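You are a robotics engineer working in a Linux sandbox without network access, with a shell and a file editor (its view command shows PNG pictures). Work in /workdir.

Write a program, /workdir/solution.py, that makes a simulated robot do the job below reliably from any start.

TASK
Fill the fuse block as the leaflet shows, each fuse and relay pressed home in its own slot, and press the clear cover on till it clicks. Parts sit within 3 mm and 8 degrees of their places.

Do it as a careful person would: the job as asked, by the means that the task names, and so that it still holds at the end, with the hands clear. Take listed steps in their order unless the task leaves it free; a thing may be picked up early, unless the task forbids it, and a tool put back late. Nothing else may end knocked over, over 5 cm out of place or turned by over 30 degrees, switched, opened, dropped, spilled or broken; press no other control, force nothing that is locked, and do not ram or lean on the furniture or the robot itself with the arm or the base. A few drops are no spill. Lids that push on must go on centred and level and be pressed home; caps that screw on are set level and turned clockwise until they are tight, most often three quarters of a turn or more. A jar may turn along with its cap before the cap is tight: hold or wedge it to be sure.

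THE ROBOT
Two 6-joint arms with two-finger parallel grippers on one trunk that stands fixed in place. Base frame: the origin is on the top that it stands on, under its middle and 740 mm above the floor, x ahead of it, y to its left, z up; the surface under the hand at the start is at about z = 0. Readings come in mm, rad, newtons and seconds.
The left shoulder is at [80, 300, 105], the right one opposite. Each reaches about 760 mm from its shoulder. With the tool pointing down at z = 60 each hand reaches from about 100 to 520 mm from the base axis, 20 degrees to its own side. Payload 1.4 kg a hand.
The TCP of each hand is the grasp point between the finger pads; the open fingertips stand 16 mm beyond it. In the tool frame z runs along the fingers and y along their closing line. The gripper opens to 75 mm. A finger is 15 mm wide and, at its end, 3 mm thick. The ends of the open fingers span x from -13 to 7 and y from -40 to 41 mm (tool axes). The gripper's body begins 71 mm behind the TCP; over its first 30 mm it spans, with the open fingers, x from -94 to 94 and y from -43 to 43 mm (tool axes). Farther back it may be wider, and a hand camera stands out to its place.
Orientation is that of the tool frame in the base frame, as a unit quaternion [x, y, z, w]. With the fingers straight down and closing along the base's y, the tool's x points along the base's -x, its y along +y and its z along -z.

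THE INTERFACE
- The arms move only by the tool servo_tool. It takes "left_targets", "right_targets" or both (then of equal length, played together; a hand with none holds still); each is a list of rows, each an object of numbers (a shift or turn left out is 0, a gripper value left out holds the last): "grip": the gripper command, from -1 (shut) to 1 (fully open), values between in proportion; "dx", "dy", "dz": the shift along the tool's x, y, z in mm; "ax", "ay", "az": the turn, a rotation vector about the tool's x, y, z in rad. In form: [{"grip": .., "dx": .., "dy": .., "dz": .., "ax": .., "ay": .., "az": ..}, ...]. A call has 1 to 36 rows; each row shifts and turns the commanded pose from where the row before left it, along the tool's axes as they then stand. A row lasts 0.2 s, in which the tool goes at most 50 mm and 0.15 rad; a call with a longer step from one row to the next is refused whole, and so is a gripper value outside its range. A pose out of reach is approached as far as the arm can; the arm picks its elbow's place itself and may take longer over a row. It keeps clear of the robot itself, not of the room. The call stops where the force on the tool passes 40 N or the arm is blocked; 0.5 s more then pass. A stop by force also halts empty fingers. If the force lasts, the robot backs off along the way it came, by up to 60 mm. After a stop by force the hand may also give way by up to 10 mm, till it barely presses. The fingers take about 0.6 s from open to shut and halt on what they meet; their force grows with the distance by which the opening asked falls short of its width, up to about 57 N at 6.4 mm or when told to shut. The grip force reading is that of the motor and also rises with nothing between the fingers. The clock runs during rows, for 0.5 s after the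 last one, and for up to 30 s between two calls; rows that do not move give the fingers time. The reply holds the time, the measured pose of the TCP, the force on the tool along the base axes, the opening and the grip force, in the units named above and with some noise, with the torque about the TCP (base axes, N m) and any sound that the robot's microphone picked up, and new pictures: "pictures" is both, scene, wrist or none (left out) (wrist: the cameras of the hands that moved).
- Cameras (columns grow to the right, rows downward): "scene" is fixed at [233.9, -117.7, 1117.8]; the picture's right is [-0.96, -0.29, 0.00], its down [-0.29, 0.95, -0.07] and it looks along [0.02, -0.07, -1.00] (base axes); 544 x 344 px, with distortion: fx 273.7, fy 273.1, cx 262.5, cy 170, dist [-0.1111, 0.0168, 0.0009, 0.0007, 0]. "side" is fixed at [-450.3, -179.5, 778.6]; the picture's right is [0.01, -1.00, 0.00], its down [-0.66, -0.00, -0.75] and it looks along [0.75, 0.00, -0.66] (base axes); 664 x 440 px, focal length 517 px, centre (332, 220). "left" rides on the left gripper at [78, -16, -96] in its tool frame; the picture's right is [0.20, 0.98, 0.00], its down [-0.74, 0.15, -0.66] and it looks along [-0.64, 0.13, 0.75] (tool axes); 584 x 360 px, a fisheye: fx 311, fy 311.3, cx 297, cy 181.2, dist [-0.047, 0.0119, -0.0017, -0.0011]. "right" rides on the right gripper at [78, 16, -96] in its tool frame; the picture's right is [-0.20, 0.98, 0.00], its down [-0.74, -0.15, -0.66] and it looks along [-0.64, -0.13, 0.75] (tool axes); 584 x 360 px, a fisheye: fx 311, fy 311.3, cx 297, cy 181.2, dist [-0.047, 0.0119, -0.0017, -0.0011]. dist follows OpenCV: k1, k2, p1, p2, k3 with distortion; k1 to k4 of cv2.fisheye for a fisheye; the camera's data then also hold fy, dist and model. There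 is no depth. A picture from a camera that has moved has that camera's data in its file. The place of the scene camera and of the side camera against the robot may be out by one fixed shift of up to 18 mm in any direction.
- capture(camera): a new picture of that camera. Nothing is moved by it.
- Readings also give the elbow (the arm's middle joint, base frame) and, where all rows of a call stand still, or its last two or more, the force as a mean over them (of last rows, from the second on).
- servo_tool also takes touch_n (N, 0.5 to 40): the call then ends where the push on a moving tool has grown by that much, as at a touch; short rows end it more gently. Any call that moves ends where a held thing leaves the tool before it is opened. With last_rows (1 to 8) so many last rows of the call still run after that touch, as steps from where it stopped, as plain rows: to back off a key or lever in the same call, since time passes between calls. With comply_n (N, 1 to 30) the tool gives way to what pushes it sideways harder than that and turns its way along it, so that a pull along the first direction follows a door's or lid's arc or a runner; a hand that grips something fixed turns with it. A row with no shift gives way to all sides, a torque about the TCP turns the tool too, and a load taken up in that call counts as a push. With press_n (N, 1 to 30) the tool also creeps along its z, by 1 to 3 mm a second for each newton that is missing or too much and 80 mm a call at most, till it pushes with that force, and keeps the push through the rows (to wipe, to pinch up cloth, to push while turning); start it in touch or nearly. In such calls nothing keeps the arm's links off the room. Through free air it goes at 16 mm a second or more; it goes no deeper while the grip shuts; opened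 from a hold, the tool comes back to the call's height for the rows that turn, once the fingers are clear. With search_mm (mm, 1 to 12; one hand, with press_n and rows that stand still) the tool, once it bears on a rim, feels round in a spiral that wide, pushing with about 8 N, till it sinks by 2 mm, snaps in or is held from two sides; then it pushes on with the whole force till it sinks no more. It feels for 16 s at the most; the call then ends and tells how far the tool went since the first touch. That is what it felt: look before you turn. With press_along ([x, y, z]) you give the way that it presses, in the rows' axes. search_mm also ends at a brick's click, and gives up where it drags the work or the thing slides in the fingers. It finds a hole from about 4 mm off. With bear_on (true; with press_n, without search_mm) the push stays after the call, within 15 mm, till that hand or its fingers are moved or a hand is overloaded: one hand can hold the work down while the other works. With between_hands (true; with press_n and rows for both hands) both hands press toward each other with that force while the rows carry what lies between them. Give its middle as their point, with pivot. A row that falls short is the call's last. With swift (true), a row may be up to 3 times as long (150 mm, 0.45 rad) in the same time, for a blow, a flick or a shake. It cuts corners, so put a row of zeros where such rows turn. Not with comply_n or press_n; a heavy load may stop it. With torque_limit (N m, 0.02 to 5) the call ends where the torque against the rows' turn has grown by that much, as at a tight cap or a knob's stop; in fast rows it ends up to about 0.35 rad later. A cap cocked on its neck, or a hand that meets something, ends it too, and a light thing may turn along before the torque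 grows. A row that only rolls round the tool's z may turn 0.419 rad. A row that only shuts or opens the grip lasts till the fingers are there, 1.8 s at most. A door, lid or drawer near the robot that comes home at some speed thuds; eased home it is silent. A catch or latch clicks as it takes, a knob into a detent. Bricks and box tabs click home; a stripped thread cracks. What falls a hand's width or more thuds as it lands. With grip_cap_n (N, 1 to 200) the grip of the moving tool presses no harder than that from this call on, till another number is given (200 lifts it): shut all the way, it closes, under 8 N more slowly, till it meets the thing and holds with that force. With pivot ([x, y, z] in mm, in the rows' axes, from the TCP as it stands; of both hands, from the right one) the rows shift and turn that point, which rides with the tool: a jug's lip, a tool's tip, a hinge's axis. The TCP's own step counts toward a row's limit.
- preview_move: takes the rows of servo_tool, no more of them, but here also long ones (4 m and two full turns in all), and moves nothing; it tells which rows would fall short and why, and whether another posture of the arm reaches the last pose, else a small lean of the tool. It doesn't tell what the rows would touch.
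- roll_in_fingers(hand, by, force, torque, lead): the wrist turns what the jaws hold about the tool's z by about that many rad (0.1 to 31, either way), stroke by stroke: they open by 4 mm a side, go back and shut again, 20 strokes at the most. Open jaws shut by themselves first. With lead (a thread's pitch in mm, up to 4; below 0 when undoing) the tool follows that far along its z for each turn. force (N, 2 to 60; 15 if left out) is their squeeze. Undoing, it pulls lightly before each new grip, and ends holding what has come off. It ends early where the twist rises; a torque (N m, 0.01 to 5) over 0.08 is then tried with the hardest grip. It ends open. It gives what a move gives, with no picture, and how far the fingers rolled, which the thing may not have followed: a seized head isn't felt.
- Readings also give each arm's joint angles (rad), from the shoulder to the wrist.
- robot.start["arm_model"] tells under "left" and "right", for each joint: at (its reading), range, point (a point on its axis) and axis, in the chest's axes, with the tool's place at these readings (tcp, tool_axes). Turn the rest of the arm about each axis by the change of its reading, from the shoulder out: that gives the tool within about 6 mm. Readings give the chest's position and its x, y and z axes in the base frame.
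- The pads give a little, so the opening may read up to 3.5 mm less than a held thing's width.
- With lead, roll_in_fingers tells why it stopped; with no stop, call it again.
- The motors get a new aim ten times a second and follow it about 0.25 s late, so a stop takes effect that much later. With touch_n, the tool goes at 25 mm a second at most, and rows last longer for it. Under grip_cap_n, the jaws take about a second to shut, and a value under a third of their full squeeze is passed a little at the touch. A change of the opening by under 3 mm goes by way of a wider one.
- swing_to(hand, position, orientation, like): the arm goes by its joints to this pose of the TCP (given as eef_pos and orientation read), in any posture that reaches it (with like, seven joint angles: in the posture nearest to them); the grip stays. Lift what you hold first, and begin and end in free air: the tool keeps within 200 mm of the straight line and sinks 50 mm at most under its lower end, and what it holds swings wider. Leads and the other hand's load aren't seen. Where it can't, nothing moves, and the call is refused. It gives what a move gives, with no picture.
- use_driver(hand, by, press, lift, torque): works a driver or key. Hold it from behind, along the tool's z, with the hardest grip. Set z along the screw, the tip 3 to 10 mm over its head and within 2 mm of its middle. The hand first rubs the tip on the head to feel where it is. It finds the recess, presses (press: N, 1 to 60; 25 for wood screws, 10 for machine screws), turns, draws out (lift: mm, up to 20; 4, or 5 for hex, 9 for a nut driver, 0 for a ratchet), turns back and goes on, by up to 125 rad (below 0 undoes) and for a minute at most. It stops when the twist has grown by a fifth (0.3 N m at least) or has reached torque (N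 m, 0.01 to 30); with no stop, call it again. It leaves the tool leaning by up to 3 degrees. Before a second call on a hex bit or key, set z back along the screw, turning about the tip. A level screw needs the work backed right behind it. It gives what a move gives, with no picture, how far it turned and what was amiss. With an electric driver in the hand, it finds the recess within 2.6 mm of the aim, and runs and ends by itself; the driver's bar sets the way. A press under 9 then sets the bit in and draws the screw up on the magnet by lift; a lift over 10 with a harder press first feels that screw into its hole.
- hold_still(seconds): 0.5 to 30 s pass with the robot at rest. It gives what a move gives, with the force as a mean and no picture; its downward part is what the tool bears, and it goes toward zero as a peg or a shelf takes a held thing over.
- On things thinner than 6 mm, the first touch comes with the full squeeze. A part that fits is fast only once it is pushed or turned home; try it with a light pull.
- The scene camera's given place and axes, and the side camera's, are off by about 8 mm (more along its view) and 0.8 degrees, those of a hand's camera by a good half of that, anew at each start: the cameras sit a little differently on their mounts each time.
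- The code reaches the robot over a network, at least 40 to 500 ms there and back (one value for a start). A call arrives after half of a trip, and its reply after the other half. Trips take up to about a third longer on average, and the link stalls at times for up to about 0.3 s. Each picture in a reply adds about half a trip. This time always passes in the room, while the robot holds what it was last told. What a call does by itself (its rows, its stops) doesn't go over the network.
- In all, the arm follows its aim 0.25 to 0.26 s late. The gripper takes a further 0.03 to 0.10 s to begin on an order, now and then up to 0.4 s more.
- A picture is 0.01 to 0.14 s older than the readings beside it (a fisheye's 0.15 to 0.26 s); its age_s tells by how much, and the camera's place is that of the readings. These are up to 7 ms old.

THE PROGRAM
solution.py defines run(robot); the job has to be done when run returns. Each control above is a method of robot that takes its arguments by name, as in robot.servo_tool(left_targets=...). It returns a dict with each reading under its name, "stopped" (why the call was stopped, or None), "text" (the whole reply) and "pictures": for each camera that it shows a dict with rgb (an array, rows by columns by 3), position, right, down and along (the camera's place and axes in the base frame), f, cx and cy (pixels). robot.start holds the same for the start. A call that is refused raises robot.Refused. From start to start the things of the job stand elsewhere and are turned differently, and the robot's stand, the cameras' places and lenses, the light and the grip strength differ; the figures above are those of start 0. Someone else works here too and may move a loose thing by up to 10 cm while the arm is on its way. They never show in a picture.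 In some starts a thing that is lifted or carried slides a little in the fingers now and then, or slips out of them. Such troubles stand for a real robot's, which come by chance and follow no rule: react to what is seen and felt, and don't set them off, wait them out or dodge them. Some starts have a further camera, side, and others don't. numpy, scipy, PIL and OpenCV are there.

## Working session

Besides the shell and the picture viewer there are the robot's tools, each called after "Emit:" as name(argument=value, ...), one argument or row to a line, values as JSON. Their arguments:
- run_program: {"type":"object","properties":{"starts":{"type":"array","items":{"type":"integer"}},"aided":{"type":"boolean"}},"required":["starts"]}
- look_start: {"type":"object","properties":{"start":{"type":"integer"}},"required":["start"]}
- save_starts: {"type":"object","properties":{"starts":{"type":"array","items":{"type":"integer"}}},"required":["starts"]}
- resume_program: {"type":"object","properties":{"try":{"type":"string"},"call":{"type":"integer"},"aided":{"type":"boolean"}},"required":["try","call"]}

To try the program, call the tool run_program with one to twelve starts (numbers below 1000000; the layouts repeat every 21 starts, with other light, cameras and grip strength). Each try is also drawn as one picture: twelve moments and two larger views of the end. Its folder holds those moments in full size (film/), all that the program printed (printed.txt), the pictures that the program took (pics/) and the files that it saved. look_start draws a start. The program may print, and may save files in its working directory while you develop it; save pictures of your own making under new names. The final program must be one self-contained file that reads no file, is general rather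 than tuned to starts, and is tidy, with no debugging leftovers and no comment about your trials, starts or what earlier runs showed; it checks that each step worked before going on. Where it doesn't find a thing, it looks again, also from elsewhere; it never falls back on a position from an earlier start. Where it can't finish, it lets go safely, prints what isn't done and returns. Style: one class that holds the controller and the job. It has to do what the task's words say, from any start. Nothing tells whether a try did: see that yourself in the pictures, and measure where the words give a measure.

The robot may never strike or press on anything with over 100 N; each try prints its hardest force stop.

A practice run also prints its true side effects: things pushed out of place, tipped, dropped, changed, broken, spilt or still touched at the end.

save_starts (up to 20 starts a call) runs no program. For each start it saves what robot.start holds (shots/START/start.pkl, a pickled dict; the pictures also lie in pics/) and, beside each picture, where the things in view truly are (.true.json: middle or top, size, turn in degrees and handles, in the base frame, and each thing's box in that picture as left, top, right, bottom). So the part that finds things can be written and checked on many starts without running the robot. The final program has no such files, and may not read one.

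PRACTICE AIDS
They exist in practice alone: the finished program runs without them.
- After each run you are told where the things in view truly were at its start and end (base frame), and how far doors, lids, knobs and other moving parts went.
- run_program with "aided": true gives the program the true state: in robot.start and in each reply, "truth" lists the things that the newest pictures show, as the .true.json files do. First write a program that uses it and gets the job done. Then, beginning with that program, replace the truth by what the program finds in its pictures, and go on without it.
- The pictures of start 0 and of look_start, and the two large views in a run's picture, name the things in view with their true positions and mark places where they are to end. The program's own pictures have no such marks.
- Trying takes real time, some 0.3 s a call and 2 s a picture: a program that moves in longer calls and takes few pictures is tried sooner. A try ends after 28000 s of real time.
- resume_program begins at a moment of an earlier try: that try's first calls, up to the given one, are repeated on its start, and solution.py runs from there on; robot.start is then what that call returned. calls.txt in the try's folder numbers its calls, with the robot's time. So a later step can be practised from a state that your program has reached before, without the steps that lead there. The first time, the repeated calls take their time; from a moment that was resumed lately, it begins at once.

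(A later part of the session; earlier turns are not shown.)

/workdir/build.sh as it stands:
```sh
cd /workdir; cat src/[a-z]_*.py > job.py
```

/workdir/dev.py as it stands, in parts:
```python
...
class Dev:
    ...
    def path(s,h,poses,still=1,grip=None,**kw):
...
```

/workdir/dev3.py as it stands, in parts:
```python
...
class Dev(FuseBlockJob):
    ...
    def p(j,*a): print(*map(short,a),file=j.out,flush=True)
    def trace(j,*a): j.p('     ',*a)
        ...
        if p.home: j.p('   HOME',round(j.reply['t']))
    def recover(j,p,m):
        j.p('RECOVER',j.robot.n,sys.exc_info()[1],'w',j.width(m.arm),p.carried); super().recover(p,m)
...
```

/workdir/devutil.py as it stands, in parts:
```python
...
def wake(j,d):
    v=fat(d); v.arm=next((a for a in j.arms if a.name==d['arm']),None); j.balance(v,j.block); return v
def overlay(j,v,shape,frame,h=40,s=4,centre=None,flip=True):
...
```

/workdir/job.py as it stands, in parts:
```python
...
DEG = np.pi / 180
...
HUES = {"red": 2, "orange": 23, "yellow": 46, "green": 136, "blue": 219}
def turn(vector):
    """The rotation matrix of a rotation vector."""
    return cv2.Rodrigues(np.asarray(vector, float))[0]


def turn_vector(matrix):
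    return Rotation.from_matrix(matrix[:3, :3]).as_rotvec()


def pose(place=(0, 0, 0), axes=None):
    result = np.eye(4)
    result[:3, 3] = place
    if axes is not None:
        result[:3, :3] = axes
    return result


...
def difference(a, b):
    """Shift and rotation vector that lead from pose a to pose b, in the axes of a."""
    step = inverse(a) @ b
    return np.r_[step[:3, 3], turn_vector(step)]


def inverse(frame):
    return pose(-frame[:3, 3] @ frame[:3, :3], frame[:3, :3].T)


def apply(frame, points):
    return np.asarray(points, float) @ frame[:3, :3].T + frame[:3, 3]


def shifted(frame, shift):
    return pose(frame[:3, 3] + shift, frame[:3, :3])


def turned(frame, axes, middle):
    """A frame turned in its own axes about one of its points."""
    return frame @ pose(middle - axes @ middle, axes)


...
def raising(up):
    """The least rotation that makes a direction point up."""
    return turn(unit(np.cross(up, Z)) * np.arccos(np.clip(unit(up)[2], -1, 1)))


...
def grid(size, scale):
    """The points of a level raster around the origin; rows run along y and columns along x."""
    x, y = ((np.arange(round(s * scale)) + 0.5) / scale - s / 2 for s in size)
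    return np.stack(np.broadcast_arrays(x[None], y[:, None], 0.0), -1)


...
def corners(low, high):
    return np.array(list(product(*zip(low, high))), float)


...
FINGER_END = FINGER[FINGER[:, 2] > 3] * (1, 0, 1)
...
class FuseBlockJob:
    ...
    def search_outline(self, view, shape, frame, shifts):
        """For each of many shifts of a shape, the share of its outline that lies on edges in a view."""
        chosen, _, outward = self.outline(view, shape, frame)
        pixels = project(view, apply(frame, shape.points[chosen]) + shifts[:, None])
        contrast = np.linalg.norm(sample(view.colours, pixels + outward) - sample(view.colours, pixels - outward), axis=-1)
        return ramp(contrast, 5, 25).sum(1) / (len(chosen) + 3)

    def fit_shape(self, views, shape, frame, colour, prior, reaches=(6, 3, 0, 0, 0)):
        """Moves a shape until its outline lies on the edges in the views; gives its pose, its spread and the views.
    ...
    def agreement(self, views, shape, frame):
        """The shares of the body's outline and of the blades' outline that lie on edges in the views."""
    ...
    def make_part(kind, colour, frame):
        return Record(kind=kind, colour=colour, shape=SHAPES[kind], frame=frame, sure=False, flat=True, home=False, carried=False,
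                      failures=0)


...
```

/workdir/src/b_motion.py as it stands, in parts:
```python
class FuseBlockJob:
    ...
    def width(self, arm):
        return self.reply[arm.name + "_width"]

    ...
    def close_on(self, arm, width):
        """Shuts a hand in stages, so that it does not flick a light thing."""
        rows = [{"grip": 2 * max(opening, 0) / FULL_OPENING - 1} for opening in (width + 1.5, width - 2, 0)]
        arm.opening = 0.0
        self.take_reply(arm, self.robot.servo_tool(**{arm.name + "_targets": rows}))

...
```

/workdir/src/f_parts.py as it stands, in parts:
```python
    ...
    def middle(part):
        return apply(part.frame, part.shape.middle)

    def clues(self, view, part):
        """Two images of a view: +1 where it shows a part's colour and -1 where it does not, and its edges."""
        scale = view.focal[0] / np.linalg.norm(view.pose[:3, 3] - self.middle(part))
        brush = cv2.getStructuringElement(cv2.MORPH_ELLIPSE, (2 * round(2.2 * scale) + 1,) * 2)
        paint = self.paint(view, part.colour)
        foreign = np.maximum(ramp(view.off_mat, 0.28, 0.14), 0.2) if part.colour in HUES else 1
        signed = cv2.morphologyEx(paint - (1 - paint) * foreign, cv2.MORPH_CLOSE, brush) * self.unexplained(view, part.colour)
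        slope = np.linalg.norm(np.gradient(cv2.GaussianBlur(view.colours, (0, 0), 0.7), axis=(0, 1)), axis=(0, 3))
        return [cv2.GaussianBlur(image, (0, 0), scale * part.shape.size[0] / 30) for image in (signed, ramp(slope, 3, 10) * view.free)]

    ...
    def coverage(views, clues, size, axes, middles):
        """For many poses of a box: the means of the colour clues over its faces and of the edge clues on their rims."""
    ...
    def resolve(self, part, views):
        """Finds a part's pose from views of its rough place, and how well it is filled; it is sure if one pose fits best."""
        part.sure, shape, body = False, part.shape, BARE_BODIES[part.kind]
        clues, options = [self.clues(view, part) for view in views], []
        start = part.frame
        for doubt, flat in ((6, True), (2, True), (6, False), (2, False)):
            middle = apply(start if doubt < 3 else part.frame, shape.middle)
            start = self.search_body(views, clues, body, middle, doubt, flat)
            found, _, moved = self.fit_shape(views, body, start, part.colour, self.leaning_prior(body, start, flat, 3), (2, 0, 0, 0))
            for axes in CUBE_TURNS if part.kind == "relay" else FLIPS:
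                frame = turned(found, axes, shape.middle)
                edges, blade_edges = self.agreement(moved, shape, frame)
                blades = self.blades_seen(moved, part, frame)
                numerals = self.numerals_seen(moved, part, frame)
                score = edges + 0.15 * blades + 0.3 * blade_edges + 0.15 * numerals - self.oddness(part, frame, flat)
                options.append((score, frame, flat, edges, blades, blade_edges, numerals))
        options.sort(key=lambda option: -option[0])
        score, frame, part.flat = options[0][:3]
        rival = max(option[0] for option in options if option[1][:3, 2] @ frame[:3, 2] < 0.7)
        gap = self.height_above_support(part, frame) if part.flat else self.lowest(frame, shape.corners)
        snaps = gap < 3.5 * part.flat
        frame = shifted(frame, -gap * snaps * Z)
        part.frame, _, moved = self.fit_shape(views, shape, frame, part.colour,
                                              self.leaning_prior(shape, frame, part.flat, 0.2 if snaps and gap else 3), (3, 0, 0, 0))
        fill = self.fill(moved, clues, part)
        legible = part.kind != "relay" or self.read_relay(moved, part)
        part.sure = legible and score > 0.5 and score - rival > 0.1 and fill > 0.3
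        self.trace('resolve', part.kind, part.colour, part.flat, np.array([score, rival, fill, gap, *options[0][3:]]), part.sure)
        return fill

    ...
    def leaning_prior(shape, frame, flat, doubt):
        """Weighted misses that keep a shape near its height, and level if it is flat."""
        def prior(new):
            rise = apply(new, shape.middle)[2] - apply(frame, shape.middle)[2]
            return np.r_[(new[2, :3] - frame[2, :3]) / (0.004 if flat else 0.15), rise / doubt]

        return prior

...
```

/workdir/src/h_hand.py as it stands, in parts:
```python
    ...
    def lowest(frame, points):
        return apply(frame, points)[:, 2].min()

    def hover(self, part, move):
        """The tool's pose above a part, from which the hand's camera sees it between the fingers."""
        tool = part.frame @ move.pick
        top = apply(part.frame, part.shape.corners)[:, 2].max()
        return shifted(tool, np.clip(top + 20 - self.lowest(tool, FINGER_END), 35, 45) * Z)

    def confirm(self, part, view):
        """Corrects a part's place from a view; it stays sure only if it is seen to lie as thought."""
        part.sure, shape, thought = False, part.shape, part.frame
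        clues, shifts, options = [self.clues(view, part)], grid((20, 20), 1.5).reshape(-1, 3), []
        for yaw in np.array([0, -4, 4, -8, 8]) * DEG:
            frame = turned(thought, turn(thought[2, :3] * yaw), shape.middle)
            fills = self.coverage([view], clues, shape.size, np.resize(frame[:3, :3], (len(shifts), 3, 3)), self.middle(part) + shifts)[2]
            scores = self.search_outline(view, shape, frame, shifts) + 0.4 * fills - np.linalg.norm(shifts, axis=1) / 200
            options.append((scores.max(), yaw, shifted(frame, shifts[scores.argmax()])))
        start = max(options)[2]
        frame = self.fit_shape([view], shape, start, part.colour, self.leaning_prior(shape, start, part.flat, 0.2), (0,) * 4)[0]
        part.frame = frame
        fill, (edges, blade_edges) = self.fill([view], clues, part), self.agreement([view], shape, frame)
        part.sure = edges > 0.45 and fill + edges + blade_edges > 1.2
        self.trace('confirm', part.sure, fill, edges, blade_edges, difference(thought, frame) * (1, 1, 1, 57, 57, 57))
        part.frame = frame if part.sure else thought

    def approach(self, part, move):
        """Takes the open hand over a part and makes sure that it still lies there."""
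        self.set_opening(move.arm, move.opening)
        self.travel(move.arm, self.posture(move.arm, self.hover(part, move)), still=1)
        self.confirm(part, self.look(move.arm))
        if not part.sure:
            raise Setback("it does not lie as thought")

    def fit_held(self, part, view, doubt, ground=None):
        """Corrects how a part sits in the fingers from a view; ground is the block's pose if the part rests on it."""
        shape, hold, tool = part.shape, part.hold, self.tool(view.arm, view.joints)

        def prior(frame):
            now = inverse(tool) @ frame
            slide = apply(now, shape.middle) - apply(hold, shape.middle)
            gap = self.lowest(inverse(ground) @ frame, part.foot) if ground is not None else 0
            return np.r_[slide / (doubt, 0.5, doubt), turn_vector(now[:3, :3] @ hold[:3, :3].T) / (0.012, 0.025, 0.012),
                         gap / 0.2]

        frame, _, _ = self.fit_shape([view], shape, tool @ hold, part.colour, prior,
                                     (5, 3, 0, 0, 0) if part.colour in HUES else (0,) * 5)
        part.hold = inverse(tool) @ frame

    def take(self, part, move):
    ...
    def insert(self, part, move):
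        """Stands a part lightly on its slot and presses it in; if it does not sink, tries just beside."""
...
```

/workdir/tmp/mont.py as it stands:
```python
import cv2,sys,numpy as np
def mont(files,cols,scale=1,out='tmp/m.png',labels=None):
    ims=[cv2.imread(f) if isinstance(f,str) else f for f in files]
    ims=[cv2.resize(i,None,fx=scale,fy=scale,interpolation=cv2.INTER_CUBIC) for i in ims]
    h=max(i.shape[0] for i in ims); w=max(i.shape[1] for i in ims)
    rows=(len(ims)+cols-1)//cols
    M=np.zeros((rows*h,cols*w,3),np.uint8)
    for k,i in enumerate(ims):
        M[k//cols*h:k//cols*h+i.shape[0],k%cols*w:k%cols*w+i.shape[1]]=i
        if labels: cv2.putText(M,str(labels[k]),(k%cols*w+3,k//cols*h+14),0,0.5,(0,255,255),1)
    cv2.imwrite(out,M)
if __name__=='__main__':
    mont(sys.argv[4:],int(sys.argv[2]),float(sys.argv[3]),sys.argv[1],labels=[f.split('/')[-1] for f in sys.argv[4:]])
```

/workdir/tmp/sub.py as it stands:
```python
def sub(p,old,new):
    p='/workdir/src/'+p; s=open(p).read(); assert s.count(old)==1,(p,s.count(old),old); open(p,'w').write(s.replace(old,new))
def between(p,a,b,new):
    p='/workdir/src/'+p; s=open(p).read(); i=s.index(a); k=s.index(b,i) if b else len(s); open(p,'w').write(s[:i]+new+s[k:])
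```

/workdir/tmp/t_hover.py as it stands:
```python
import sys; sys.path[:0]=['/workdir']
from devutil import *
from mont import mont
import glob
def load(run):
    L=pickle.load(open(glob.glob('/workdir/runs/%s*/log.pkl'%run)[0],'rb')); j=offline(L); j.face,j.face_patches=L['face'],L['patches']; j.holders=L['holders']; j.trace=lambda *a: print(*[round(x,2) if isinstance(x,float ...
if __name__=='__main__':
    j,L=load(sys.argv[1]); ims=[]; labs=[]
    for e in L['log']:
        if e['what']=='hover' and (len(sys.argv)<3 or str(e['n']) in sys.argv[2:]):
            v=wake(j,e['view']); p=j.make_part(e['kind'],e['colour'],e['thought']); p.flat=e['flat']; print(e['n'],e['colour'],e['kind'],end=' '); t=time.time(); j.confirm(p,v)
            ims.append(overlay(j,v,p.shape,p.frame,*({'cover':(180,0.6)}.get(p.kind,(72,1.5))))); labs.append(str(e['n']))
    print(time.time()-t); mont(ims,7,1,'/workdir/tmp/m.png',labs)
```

View /workdir/tmp/m.png

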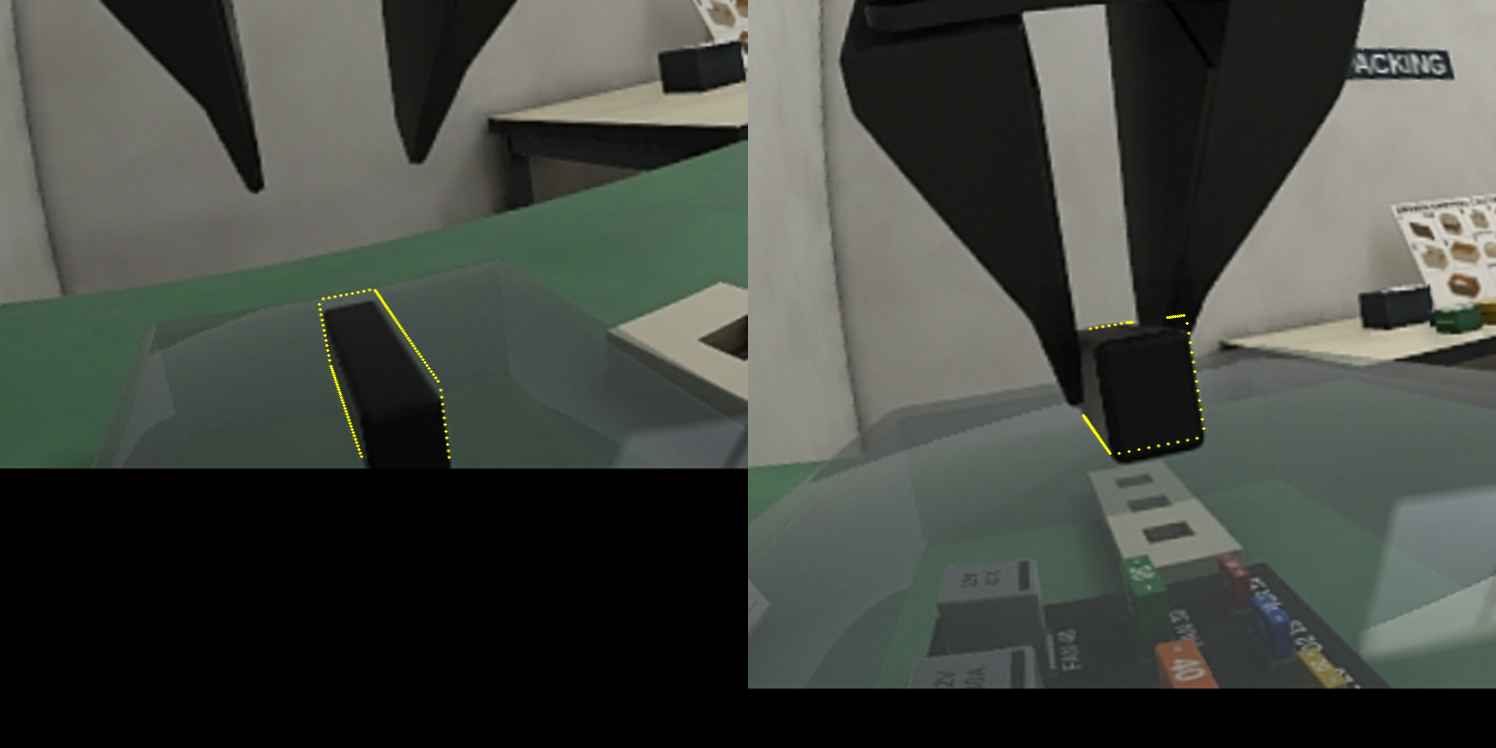

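```bash
cd /workdir; python3 - <<'E'
import sys; sys.path.insert(0,'tmp')
from sub import *
between('h_hand.py','    def hover','    def approach','''    def hover(self, part, move):
        """The tool's pose above a part, from which the hand's camera sees it between the fingers."""
        tool = part.frame @ move.pick
        top = apply(part.frame, part.shape.corners)[:, 2].max()
        return shifted(tool, np.clip(top + 20 - self.lowest(tool, FINGER_END), 35, 45) * (Z - tool[:3, 2] * (0.8, 0.8, 0)))

    def search_near(self, part, view, frame, axis, reach, cost):
        """The pose that suits a view best, of those shifted across an axis and turned about it; each mm has a cost."""
        shape, clues, options = part.shape, [self.clues(view, part, frame)], []
        shifts = grid((2 * reach + 0.5,) * 2, 2).reshape(-1, 3) @ raising(axis)
        for angle in np.arange(-9, 10, 3) * DEG:
            trial = turned(frame, turn(angle * axis @ frame[:3, :3]), shape.middle)
            fills = self.coverage([view], clues, shape.size, np.resize(trial[:3, :3], (len(shifts), 3, 3)),
                                  apply(frame, shape.middle) + shifts)[2]
            scores = self.search_outline(view, shape, trial, shifts) + 0.4 * fills
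            scores -= cost * np.hypot(np.linalg.norm(shifts, axis=1), 25 * angle)
            options.append((scores.max(), fills[scores.argmax()], shifted(trial, shifts[scores.argmax()])))
        return max(options, key=lambda option: option[0])[1:]

    def confirm(self, part, view):
        """Corrects a part's place from a view; it stays sure only if it is seen to lie as thought."""
        part.sure, shape = False, part.shape
        fill, start = self.search_near(part, view, part.frame, Z, 9, 0.005)
        frame = self.fit_shape([view], shape, start, part.colour, self.leaning_prior(shape, start, part.flat, 0.3), (0,) * 4)[0]
        edges, blade_edges = self.agreement([view], shape, frame)
        self.trace('confirm', fill, edges, blade_edges, difference(part.frame, frame) * (1, 1, 1, 57, 57, 57))
        if edges > 0.45 and fill + edges + blade_edges > 1:
            part.frame, part.sure = frame, True

''')
sub('h_hand.py','''        shape, hold, tool = part.shape, part.hold, self.tool(view.arm, view.joints)

''','''        shape, tool = part.shape, self.tool(view.arm, view.joints)
        hold = inverse(tool) @ self.search_near(part, view, tool @ part.hold, tool[:3, 1], 7, 0.03)[1]

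''')
sub('h_hand.py','''        frame, _, _ = self.fit_shape([view], shape, tool @ hold, part.colour, prior,
                                     (5, 3, 0, 0, 0) if part.colour in HUES else (0,) * 5)
        part.hold = inverse(tool) @ frame
''','''        reaches = (3, 0, 0, 0, 0) if part.colour in HUES else (0,) * 5
        part.hold = inverse(tool) @ self.fit_shape([view], shape, tool @ hold, part.colour, prior, reaches)[0]
''')
sub('f_parts.py','def clues(self, view, part):','def clues(self, view, part, frame):')
sub('f_parts.py','np.linalg.norm(view.pose[:3, 3] - self.middle(part))\n        brush','np.linalg.norm(view.pose[:3, 3] - frame[:3, 3])\n        brush')
sub('f_parts.py','self.clues(view, part) for view','self.clues(view, part, part.frame) for view')
E
sh build.sh; python3 tmp/lint.py job.py; cat > tmp/t_held.py <<'E'
from t_hover import *
j,L=load(sys.argv[1]); ims=[]; labs=[]
for e in L['log']:
    if e['what']=='held' and (len(sys.argv)<3 or str(e['n']) in sys.argv[2:]):
        v=wake(j,e['view']); p=j.make_part(e['kind'],e['colour'],e['frame']); S=p.shape; p.hold=e['hold0']; f=e['tool']@p.hold; h=apply(f,S.corners)[:,2]
        p.foot=S.corners[h<h.min()+1].mean(0,keepdims=True)
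        j.fit_held(p,v,2 if e['ground'] is not None else 0.5,e['ground'])
        print(e['n'],e['colour'],e['kind'],e['ground'] is not None,'old',apply(e['hold'],S.middle)-apply(e['hold0'],S.middle),'new',apply(p.hold,S.middle)-apply(e['hold0'],S.middle),turn_vector(p.hold[:3,:3]@e['hold0'][:3,:3].T)/DEG,np.array(j.agreement([v],S,e['tool']@p.hold)))
        ims.append(overlay(j,v,S,e['tool']@p.hold,*({'cover':(180,0.6)}.get(p.kind,(72,1.5))))); labs.append(str(e['n']))
mont(ims,7,1,'/workdir/tmp/m.png',labs)
E
cd tmp; python3 t_hover.py 034 118 295 348 371 1022; python3 t_held.py 034 | head -22; python3 t_held.py 034 | tail -1
```

```text
118 blue small confirm 0.93 0.85 0.17 [-1.43  0.22 -0.04 -0.03 -0.   -0.18]
295 green maxi confirm -0.13 0.77 0.88 [-2.09 -0.12 -0.66 -0.    0.49 -0.03]
348 white relay confirm 0.93 0.85 0.2 [ 0.47 -0.17 -0.34  0.05  0.11 -0.03]
371 grey relay confirm 0.83 0.63 0.26 [-1.57  1.74 -0.48 -0.03  0.01 -0.83]
1022 black cover confirm 0.33 0.54 0.2 [ 1.82 -0.09 -0.26  0.13 -0.06 -1.73]
0.23260498046875
105 red small False old [-0.71 -0.2  -0.46] new [-0.98 -0.13 -0.13] [ 0.   -0.6   0.08] [0.66 0.68]
109 red small True old [ 0.13 -0.2  -0.52] new [ 0.12 -0.06 -0.51] [ 0.02 -0.55 -0.01] [0.75 0.43]
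125 blue small False old [ 0.05 -0.14  0.03] new [-2.22 -0.15 -0.47] [ 0.25 -2.79 -0.03] [0.63 0.47]
128 blue small True old [-1.38  0.34 -2.24] new [-1.39  0.29 -2.22] [0.06 3.11 0.08] [0.53 0.56]
145 yellow small False old [-1.06 -0.19 -0.67] new [-1.55 -0.25 -0.06] [ 0.09 -0.65  0.01] [0.88 0.74]
149 yellow small True old [ 0.71 -0.05 -1.2 ] new [ 0.74 -0.04 -1.2 ] [ 0.1  -0.52 -0.12] [0.85 0.58]
165 blue small False old [-1.16 -0.06 -0.76] new [-1.7  -0.17 -0.12] [-0.03 -0.73  0.14] [0.84 0.7 ]
169 blue small True old [ 0.86 -0.16 -1.37] new [ 0.84 -0.17 -1.37] [-0.05 -0.8   0.15] [0.8  0.66]
185 red small False old [-0.44 -0.1  -0.23] new [-0.45 -0.07 -0.22] [ 0.14 -0.99 -0.13] [0.71 0.77]
189 red small True old [ 0.51  0.09 -0.85] new [ 0.5   0.09 -0.85] [-0.01 -0.41 -0.03] [0.75 0.58]
214 green maxi True old [-0.92  0.03 -0.85] new [-0.92  0.06 -0.86] [-0.01 -0.49  0.08] [0.65 0.9 ]
217 green maxi False old [-0.14 -0.26  0.31] new [-0.13 -0.26  0.32] [-0.03 -0.5  -0.1 ] [0.86 0.69]
257 orange maxi True old [-0.56 -0.02 -0.81] new [-0.56 -0.02 -0.82] [-0.02  0.13 -0.08] [0.6  0.85]
260 orange maxi False old [-0.11 -0.03  0.19] new [-0.01 -0.    0.04] [ 0.1   0.4  -0.11] [0.66 0.82]
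321 green maxi True old [-0.89 -0.19 -1.11] new [-0.88 -0.17 -1.09] [-0.08  0.8  -0.  ] [0.74 0.88]
324 green maxi False old [-0.23 -0.11  0.4 ] new [-0.07 -0.06  0.15] [ 0.04  1.05 -0.09] [0.87 0.64]
355 white relay False old [-0.12 -0.14 -0.02] new [-2.21 -0.07  0.09] [-0.02 -1.2  -0.3 ] [0.9 0.5]
381 grey relay False old [-0.45 -0.21 -0.29] new [-2.61  0.   -0.88] [ 0.11 -0.66 -0.45] [0.82 0.73]
403 grey relay False old [0.09 0.07 0.52] new [-2.02 -0.04 -1.02] [-0.13  3.15  0.  ] [0.79 0.86]
481 blue small False old [-0.83 -0.07 -0.49] new [-1.13 -0.17 -0.2 ] [ 0.05 -0.81  0.01] [0.69 0.8 ]
485 blue small True old [ 0.75 -0.03 -0.77] new [ 0.77 -0.04 -0.76] [ 0.03  0.99 -0.01] [0.73 0.52]
500 yellow small False old [-0.83 -0.21 -0.47] new [-0.78 -0.18 -0.68] [-0.08 -0.94  0.2 ] [0.71 0.65]
1030 black cover False old [ 0.17 -0.57  0.29] new [ 0.02 -0.44  0.01] [0.39 1.87 0.24] [0.62 0.2 ]
```

```bash
cd /workdir; python3 - <<'E'
import sys; sys.path.insert(0,'tmp')
from sub import *
sub('h_hand.py','np.hypot(np.linalg.norm(shifts, axis=1), 25 * angle)','np.hypot(np.linalg.norm(shifts * (1, 1, 0.4), axis=1), 25 * angle)')
s=open('dev3.py').read()
s=s.replace("    def recover(j","    def close_on(j,arm,w):\n        a=j.tool(arm); super().close_on(arm,w); j.p('      closed',j.width(arm),(j.tool(arm)-a)[:3,3])\n    def recover(j")
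open('dev3.py','w').write(s)
E
sh build.sh; cd tmp; python3 t_held.py 034 105 125 145 355 381 403 1030; cat > ../sum.sh <<'E'
# summary of a batch: sh sum.sh 035
for d in /workdir/runs/$1_*; do echo "== $(basename $d) $(grep -c '^   HOME' $d/out.txt) home, $(grep -c '^MOVE' $d/out.txt) moves, $(grep '^END' $d/out.txt)"; grep -h "^RECOVER\|Error\|Traceback\|leant\|thud\|pop" $d/out.txt | cut -c1-170; done
E
```

```text
105 red small False old [-0.71 -0.2  -0.46] new [-0.98 -0.13 -0.13] [ 0.   -0.6   0.08] [0.66 0.68]
125 blue small False old [ 0.05 -0.14  0.03] new [-1.5   0.05 -1.84] [ 0.21 -2.76  0.04] [0.67 0.46]
145 yellow small False old [-1.06 -0.19 -0.67] new [-0.71 -0.09 -1.33] [ 0.05 -0.99 -0.02] [0.89 0.74]
355 white relay False old [-0.12 -0.14 -0.02] new [-2.21 -0.07  0.09] [-0.02 -1.2  -0.3 ] [0.9 0.5]
381 grey relay False old [-0.45 -0.21 -0.29] new [-2.26  0.12 -1.3 ] [ 0.4  -2.36 -0.41] [0.77 0.53]
403 grey relay False old [0.09 0.07 0.52] new [-2.02 -0.04 -1.02] [-0.13  3.15  0.  ] [0.79 0.86]
1030 black cover False old [ 0.17 -0.57  0.29] new [ 0.02 -0.44  0.01] [0.39 1.87 0.24] [0.62 0.2 ]
```

Emit:
run_program(
  starts=[0,2,4,5,12,13,14,15,19],
  aided=true,
)

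```text
start 0: the program ran to its end; ended at 1716 s after 720 calls; force stops 0; side effects: none; picture: runs/035_start0/film.png
truly, at the start (base frame, mm): red small fuse middle [351.0, -4.0, 10.0], turned 166.0 degrees; blue small fuse middle [410.0, -51.0, 10.0], turned 127.0 degrees; yellow small fuse middle [109.0, 120.0, 10.0], turned -11.0 degrees; blue small fuse middle [218.0, -35.0, 10.0], turned 105.0 degrees; red small fuse middle [346.0, -56.0, 10.0], turned -127.0 degrees; green maxi fuse middle [280.0, -16.0, 16.0], turned 142.0 degrees; orange maxi fuse middle [180.0, 248.0, 5.0], turned 61.0 degrees; green maxi fuse middle [113.0, -166.0, 5.0], turned -154.0 degrees; white cube relay middle [289.0, -320.0, 19.0], turned -96.0 degrees; grey cube relay middle [338.0, -428.0, 19.0], turned 160.0 degrees; grey cube relay middle [599.0, -407.0, 19.0], turned 155.0 degrees; clear fuse cover middle [539.0, -246.0, 33.0], turned -25.0 degrees; relay holder middle [463.0, -371.0, 9.0], turned -45.0 degrees; leaflet middle [512.0, 83.0, 133.0], turned -47.0 degrees; fuse holder middle [110.0, 39.0, 9.0], turned -45.0 degrees
truly, at the end (base frame, mm): red small fuse middle [226.0, -128.0, 48.0], turned 135.0 degrees; blue small fuse middle [250.0, -153.0, 47.0], turned 135.0 degrees; yellow small fuse middle [275.0, -177.0, 47.0], turned 135.0 degrees; blue small fuse middle [300.0, -202.0, 47.0], turned -45.0 degrees; red small fuse middle [325.0, -227.0, 47.0], turned 135.0 degrees; green maxi fuse middle [280.0, -16.0, 16.0], turned 142.0 degrees; orange maxi fuse middle [168.0, 293.0, 5.0], turned 60.0 degrees; green maxi fuse middle [256.0, -115.0, 48.0], turned 135.0 degrees; white cube relay middle [289.0, -320.0, 19.0],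 turned -96.0 degrees; grey cube relay middle [338.0, -428.0, 19.0], turned 160.0 degrees; grey cube relay middle [599.0, -407.0, 19.0], turned 155.0 degrees; clear fuse cover middle [539.0, -246.0, 33.0], turned -25.0 degrees
green maxi: it does not lie as thought
green maxi: it does not lie as thought
green maxi: it does not lie as thought
orange maxi: the fingers did not close on it squarely
orange maxi: the fingers did not close on it squarely
orange maxi: the fingers did not close on it squarely
orange maxi: the fingers did not close on it squarely
orange maxi: the fingers did not close on it squarely
orange maxi: the fingers did not close on it squarely
green maxi: it does not lie as thought
green maxi: it does not lie as thought
green maxi: it does not lie as thought
green maxi: it does not lie as thought
green maxi: it does not lie as thought
green maxi: it does not lie as thought
orange maxi: it does not lie as thought
orange maxi: it does not lie as thought
orange maxi: it does not lie as thought
orange maxi: it does not lie as thought
orange maxi: it does not lie as thought
orange maxi: it does not lie as thought
green maxi: it does not lie as thought
green maxi: it does not lie as thought
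green maxi: it does not lie as thought
green maxi: it does not lie as thought
green maxi: it does not lie as thought
green maxi: it does not lie as thought
Not done: orange maxi, green maxi, white relay, grey relay, grey relay, black cover

start 2: the simulator could not run this start; take another

start 4: the program ran to its end; ended at 1575 s after 648 calls; force stops 0; side effects: none; picture: runs/035_start4/film.png
truly, at the start (base frame, mm): red small fuse middle [398.0, -67.0, 10.0], turned -113.0 degrees; yellow small fuse middle [185.0, 113.0, 10.0], turned 54.0 degrees; blue small fuse middle [364.0, -59.0, 3.0], turned 112.0 degrees; red small fuse middle [247.0, -146.0, 3.0], turned 130.0 degrees; green maxi fuse middle [296.0, 46.0, 5.0], turned 3.0 degrees; orange maxi fuse middle [193.0, 55.0, 5.0], turned 91.0 degrees; green maxi fuse middle [345.0, -20.0, 5.0], turned 166.0 degrees; white cube relay middle [638.0, -447.0, 14.0], turned 150.0 degrees; grey cube relay middle [455.0, -519.0, 19.0], turned -38.0 degrees; grey cube relay middle [458.0, -472.0, 14.0], turned -115.0 degrees; clear fuse cover middle [609.0, -307.0, 33.0], turned 138.0 degrees; fuse holder middle [184.0, -23.0, 9.0], turned -38.0 degrees; leaflet middle [573.0, 7.0, 133.0], turned -45.0 degrees; relay holder middle [534.0, -442.0, 9.0], turned -45.0 degrees
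truly, at the end (base frame, mm): red small fuse middle [296.0, -199.0, 48.0], turned -45.0 degrees; yellow small fuse middle [346.0, -248.0, 47.0], turned -45.0 degrees; blue small fuse middle [370.0, -273.0, 47.0], turned -45.0 degrees; red small fuse middle [395.0, -298.0, 48.0], turned 135.0 degrees; green maxi fuse middle [409.0, -267.0, 48.0], turned 135.0 degrees; orange maxi fuse middle [368.0, -226.0, 48.0], turned 135.0 degrees; green maxi fuse middle [326.0, -185.0, 48.0], turned 135.0 degrees; white cube relay middle [359.0, -154.0, 52.0], turned -45.0 degrees; grey cube relay middle [400.0, -194.0, 52.0], turned -45.0 degrees; grey cube relay middle [441.0, -235.0, 52.0], turned -45.0 degrees; clear fuse cover middle [609.0, -307.0, 33.0], turned 138.0 degrees; pin holder middle [-336.0, 647.0, 10.0], turned -45.0 degrees
black cover: it does not lie as thought
black cover: it does not lie as thought
black cover: it does not lie as thought
black cover: it does not lie as thought
black cover: it does not lie as thought
black cover: it does not lie as thought
black cover: it does not lie as thought
black cover: it does not lie as thought
black cover: it does not lie as thought
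black cover: it does not lie as thought
black cover: it does not lie as thought
black cover: it does not lie as thought
Not done: black cover

start 5: the program ran to its end; ended at 1975 s after 827 calls; force stops 1, the hardest at 40 N; side effects: none; picture: runs/035_start5/film.png
truly, at the start (base frame, mm): red small fuse middle [342.0, 204.0, 10.0], turned -24.0 degrees; blue small fuse middle [421.0, -264.0, 10.0], turned -115.0 degrees; yellow small fuse middle [379.0, -27.0, 10.0], turned -126.0 degrees; blue small fuse middle [348.0, 126.0, 3.0], turned 109.0 degrees; red small fuse middle [223.0, -219.0, 3.0], turned 2.0 degrees; green maxi fuse middle [454.0, 147.0, 5.0], turned 75.0 degrees; orange maxi fuse middle [264.0, -74.0, 9.0], turned 51.0 degrees; green maxi fuse middle [380.0, 65.0, 5.0], turned -136.0 degrees; white cube relay middle [175.0, -332.0, 19.0], turned -97.0 degrees; grey cube relay middle [195.0, -120.0, 19.0], turned -130.0 degrees; grey cube relay middle [371.0, -634.0, 19.0], turned -161.0 degrees; clear fuse cover middle [486.0, -483.0, 33.0], turned 112.0 degrees; leaflet middle [590.0, -120.0, 133.0], turned -95.0 degrees; relay holder middle [265.0, -490.0, 9.0], turned -90.0 degrees; fuse holder middle [282.0, 55.0, 9.0], turned -97.0 degrees
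truly, at the end (base frame, mm): red small fuse middle [340.0, -186.0, 47.0], turned -67.0 degrees; blue small fuse middle [269.0, -255.0, 47.0], turned -90.0 degrees; yellow small fuse middle [269.0, -219.0, 48.0], turned -90.0 degrees; blue small fuse middle [368.0, -176.0, 47.0], turned -14.0 degrees; red small fuse middle [223.0, -219.0, 3.0], turned 2.0 degrees; green maxi fuse middle [454.0, 147.0, 5.0], turned 75.0 degrees; orange maxi fuse middle [264.0, -74.0, 9.0], turned 51.0 degrees; green maxi fuse middle [380.0, 65.0, 5.0], turned -136.0 degrees; white cube relay middle [188.0, -235.0, 19.0], turned -96.0 degrees; grey cube relay middle [195.0, -120.0, 19.0], turned -130.0 degrees; grey cube relay middle [371.0, -634.0, 19.0], turned -161.0 degrees; clear fuse cover middle [486.0, -483.0, 33.0], turned 112.0 degrees; relay holder middle [265.0, -490.0, 9.0], turned -90.0 degrees
blue small: it does not click home
blue small: it does not go into its slot
blue small: the fingers did not close on it squarely
blue small: the fingers did not close on it squarely
red small: the fingers did not close on it squarely
red small: the fingers did not close on it squarely
red small: the fingers did not close on it squarely
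red small: the fingers did not close on it squarely
red small: the fingers did not close on it squarely
red small: the fingers did not close on it squarely
red small: the fingers did not close on it squarely
red small: the fingers did not close on it squarely
red small: the fingers did not close on it squarely
red small: the fingers did not close on it squarely
red small: it does not lie as thought
red small: it does not lie as thought
blue small: the fingers did not close on it squarely
blue small: the fingers did not close on it squarely
blue small: the fingers did not close on it squarely
blue small: the fingers did not close on it squarely
blue small: the fingers did not close on it squarely
blue small: it does not lie as thought
red small: it does not lie as thought
red small: it does not lie as thought
red small: it does not lie as thought
red small: it does not lie as thought
red small: it does not lie as thought
red small: it does not lie as thought
Not done: red small, blue small, red small, green maxi, orange maxi, green maxi, white relay, grey relay, grey relay, black cover

start 12: the simulator could not run this start; take another

start 13: the program ran to its end; ended at 1633 s after 729 calls; force stops 0; side effects: none; picture: runs/035_start13/film.png
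truly, at the start (base frame, mm): red small fuse middle [463.0, -100.0, 10.0], turned -76.0 degrees; blue small fuse middle [520.0, -119.0, 10.0], turned -35.0 degrees; yellow small fuse middle [142.0, -134.0, 10.0], turned -104.0 degrees; blue small fuse middle [357.0, -15.0, 10.0], turned -167.0 degrees; red small fuse middle [165.0, 69.0, 10.0], turned -77.0 degrees; green maxi fuse middle [325.0, -52.0, 5.0], turned -143.0 degrees; orange maxi fuse middle [168.0, -191.0, 5.0], turned -17.0 degrees; green maxi fuse middle [431.0, -52.0, 5.0], turned 147.0 degrees; white cube relay middle [566.0, -322.0, 19.0], turned -41.0 degrees; grey cube relay middle [314.0, -341.0, 19.0], turned -37.0 degrees; grey cube relay middle [228.0, -308.0, 19.0], turned -126.0 degrees; clear fuse cover middle [709.0, -348.0, 33.0], turned -142.0 degrees; relay holder middle [534.0, -442.0, 9.0], turned -45.0 degrees; fuse holder middle [180.0, -32.0, 9.0], turned -45.0 degrees; leaflet middle [593.0, -1.0, 133.0], turned -45.0 degrees
truly, at the end (base frame, mm): red small fuse middle [296.0, -199.0, 47.0], turned -45.0 degrees; blue small fuse middle [321.0, -223.0, 47.0], turned -45.0 degrees; yellow small fuse middle [346.0, -248.0, 48.0], turned -45.0 degrees; blue small fuse middle [371.0, -273.0, 47.0], turned 135.0 degrees; red small fuse middle [395.0, -298.0, 47.0], turned 135.0 degrees; green maxi fuse middle [409.0, -267.0, 49.0], turned 135.0 degrees; orange maxi fuse middle [368.0, -226.0, 48.0], turned 135.0 degrees; green maxi fuse middle [327.0, -185.0, 49.0], turned 135.0 degrees; white cube relay middle [358.0, -154.0, 53.0], turned -45.0 degrees; grey cube relay middle [400.0, -194.0, 52.0], turned -45.0 degrees; grey cube relay middle [441.0, -235.0, 52.0],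 turned -45.0 degrees; clear fuse cover middle [709.0, -348.0, 33.0], turned -142.0 degrees
green maxi: it does not click home
black cover: it does not lie as thought
black cover: it does not lie as thought
black cover: it does not lie as thought
black cover: it does not lie as thought
black cover: it does not lie as thought
black cover: it does not lie as thought
black cover: it does not lie as thought
black cover: it does not lie as thought
black cover: it does not lie as thought
black cover: it does not lie as thought
black cover: it does not lie as thought
black cover: it does not lie as thought
Not done: black cover

start 14: the program ran to its end; ended at 786 s after 316 calls; force stops 0; side effects: none; picture: runs/035_start14/film.png
truly, at the start (base frame, mm): red small fuse middle [197.0, 552.0, 10.0], turned 154.0 degrees; blue small fuse middle [184.0, 324.0, 10.0], turned -174.0 degrees; yellow small fuse middle [425.0, 344.0, 10.0], turned 104.0 degrees; blue small fuse middle [429.0, 507.0, 10.0], turned -42.0 degrees; red small fuse middle [176.0, 483.0, 10.0], turned -166.0 degrees; green maxi fuse middle [164.0, 279.0, 5.0], turned -13.0 degrees; orange maxi fuse middle [264.0, 708.0, 5.0], turned -147.0 degrees; green maxi fuse middle [444.0, 659.0, 5.0], turned 44.0 degrees; white cube relay middle [287.0, -148.0, 19.0], turned -40.0 degrees; grey cube relay middle [157.0, -3.0, 19.0], turned 69.0 degrees; grey cube relay middle [440.0, 231.0, 19.0], turned -130.0 degrees; clear fuse cover middle [537.0, -16.0, 33.0], turned -65.0 degrees; leaflet middle [625.0, 361.0, 133.0], turned -89.0 degrees; fuse holder middle [305.0, 550.0, 9.0], turned -90.0 degrees; relay holder middle [265.0, 10.0, 9.0], turned -90.0 degrees
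truly, at the end (base frame, mm): red small fuse middle [269.0, 350.0, 48.0], turned 90.0 degrees; blue small fuse middle [174.0, 650.0, 3.0], turned 163.0 degrees; yellow small fuse middle [269.0, 280.0, 47.0], turned 90.0 degrees; blue small fuse middle [269.0, 245.0, 48.0], turned -90.0 degrees; red small fuse middle [269.0, 210.0, 47.0], turned 90.0 degrees; green maxi fuse middle [164.0, 279.0, 5.0], turned -13.0 degrees; orange maxi fuse middle [264.0, 708.0, 5.0], turned -147.0 degrees; green maxi fuse middle [444.0, 659.0, 5.0], turned 44.0 degrees; white cube relay middle [287.0, -148.0, 19.0], turned -40.0 degrees; grey cube relay middle [157.0, -3.0, 19.0], turned 69.0 degrees; grey cube relay middle [440.0, 231.0, 19.0], turned -130.0 degrees; clear fuse cover middle [537.0, -16.0, 33.0], turned -65.0 degrees; fuse holder middle [305.0, 550.0, 9.0], turned -90.0 degrees; thermostat box middle [-390.0, -560.0, 20.0], turned 180.0 degrees
blue small: the fingers did not close on it squarely
Not done: blue small, green maxi, orange maxi, green maxi, white relay, grey relay, grey relay, black cover

start 15: the program ran to its end; ended at 1659 s after 685 calls; force stops 1, the hardest at 40 N; side effects: none; picture: runs/035_start15/film.png
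truly, at the start (base frame, mm): red small fuse middle [135.0, -153.0, 10.0], turned 95.0 degrees; blue small fuse middle [198.0, 45.0, 10.0], turned 92.0 degrees; blue small fuse middle [284.0, -27.0, 10.0], turned 114.0 degrees; red small fuse middle [324.0, -306.0, 3.0], turned -102.0 degrees; green maxi fuse middle [498.0, -162.0, 5.0], turned 99.0 degrees; orange maxi fuse middle [239.0, -142.0, 7.0], turned 26.0 degrees; green maxi fuse middle [203.0, -285.0, 5.0], turned 63.0 degrees; white cube relay middle [256.0, -428.0, 19.0], turned -138.0 degrees; grey cube relay middle [503.0, -607.0, 19.0], turned 21.0 degrees; grey cube relay middle [506.0, -290.0, 19.0], turned 136.0 degrees; clear fuse cover middle [735.0, -361.0, 33.0], turned -179.0 degrees; relay holder middle [534.0, -442.0, 9.0], turned -45.0 degrees; leaflet middle [575.0, -15.0, 133.0], turned -43.0 degrees; fuse holder middle [180.0, -32.0, 9.0], turned -45.0 degrees
truly, at the end (base frame, mm): red small fuse middle [296.0, -199.0, 47.0], turned 135.0 degrees; blue small fuse middle [371.0, -273.0, 47.0], turned 135.0 degrees; blue small fuse middle [321.0, -224.0, 47.0], turned 135.0 degrees; green maxi fuse middle [327.0, -185.0, 49.0], turned 135.0 degrees; orange maxi fuse middle [368.0, -226.0, 48.0], turned 135.0 degrees; green maxi fuse middle [409.0, -267.0, 49.0], turned 135.0 degrees; white cube relay middle [359.0, -153.0, 52.0], turned -45.0 degrees; grey cube relay middle [399.0, -195.0, 53.0], turned -45.0 degrees; grey cube relay middle [441.0, -235.0, 53.0], turned -45.0 degrees; clear fuse cover middle [735.0, -361.0, 33.0], turned -179.0 degrees
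black cover: it does not lie as thought
black cover: it does not lie as thought
black cover: it does not lie as thought
black cover: it does not lie as thought
black cover: it does not lie as thought
black cover: it does not lie as thought
black cover: it does not lie as thought
black cover: it does not lie as thought
black cover: it does not lie as thought
black cover: it does not lie as thought
black cover: it does not lie as thought
black cover: it does not lie as thought
Not done: black cover

start 19: the simulator could not run this start; take another
```

```bash
cd /workdir; free -m; ls runs | tail -12; for s in 2 12 19; do tail -3 runs/035_start$s/out.txt | cut -c1-150; done; grep -h "^END" runs/035*/out.txt; grep -A2 "MOVE.*cover" runs/035_start{4,13,15}/out.txt | grep confirm | cut -c1-130 | awk 'NR%6==1'
```

```text
               total        used        free      shared  buff/cache   available
Mem:            3984         305        3748          13         109        3679
Swap:              0           0           0
032_start9
033_start10
034_start10
035_start0
035_start12
035_start13
035_start14
035_start15
035_start19
035_start2
035_start4
035_start5
      peak 0.33 [-406.5  -46.5    6. ]
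      peak 0.25 [-421.5    1.5    6. ]
      worths [0.29 0.15]
      worths [0.4  0.11 0.08]
      worths [0.98 0.16 0.08]
      worths [1.   0.74 0.16]
      worths [0.5  0.29 0.22]
      worths [1.11 0.4  0.29]
      worths [1.26 1.11 0.24]
END 1716 720 cpu 187 21:45:39
END 1633 729 cpu 146 21:44:51
END 786 316 cpu 162 21:24:58
END 1659 685 cpu 122 21:45:12
END 1575 648 cpu 122 21:42:35
END 1975 827 cpu 240 21:50:09
runs/035_start4/out.txt-      confirm 0.27 0.44 0.15 [-0.09  0.69 -0.08 -0.03 -0.01 -1.02]
runs/035_start4/out.txt-      confirm 0.32 0.42 0.20 [ 0.75 -0.57 -0.1  -0.03 -0.01 -0.83]
runs/035_start13/out.txt-      confirm -0.16 0.48 0.33 [ 4.85 -0.83 -0.2   0.04  0.04 -0.2 ]
runs/035_start13/out.txt-      confirm -0.39 0.53 0.07 [-2.82  0.43  0.01 -0.    0.03  0.03]
```

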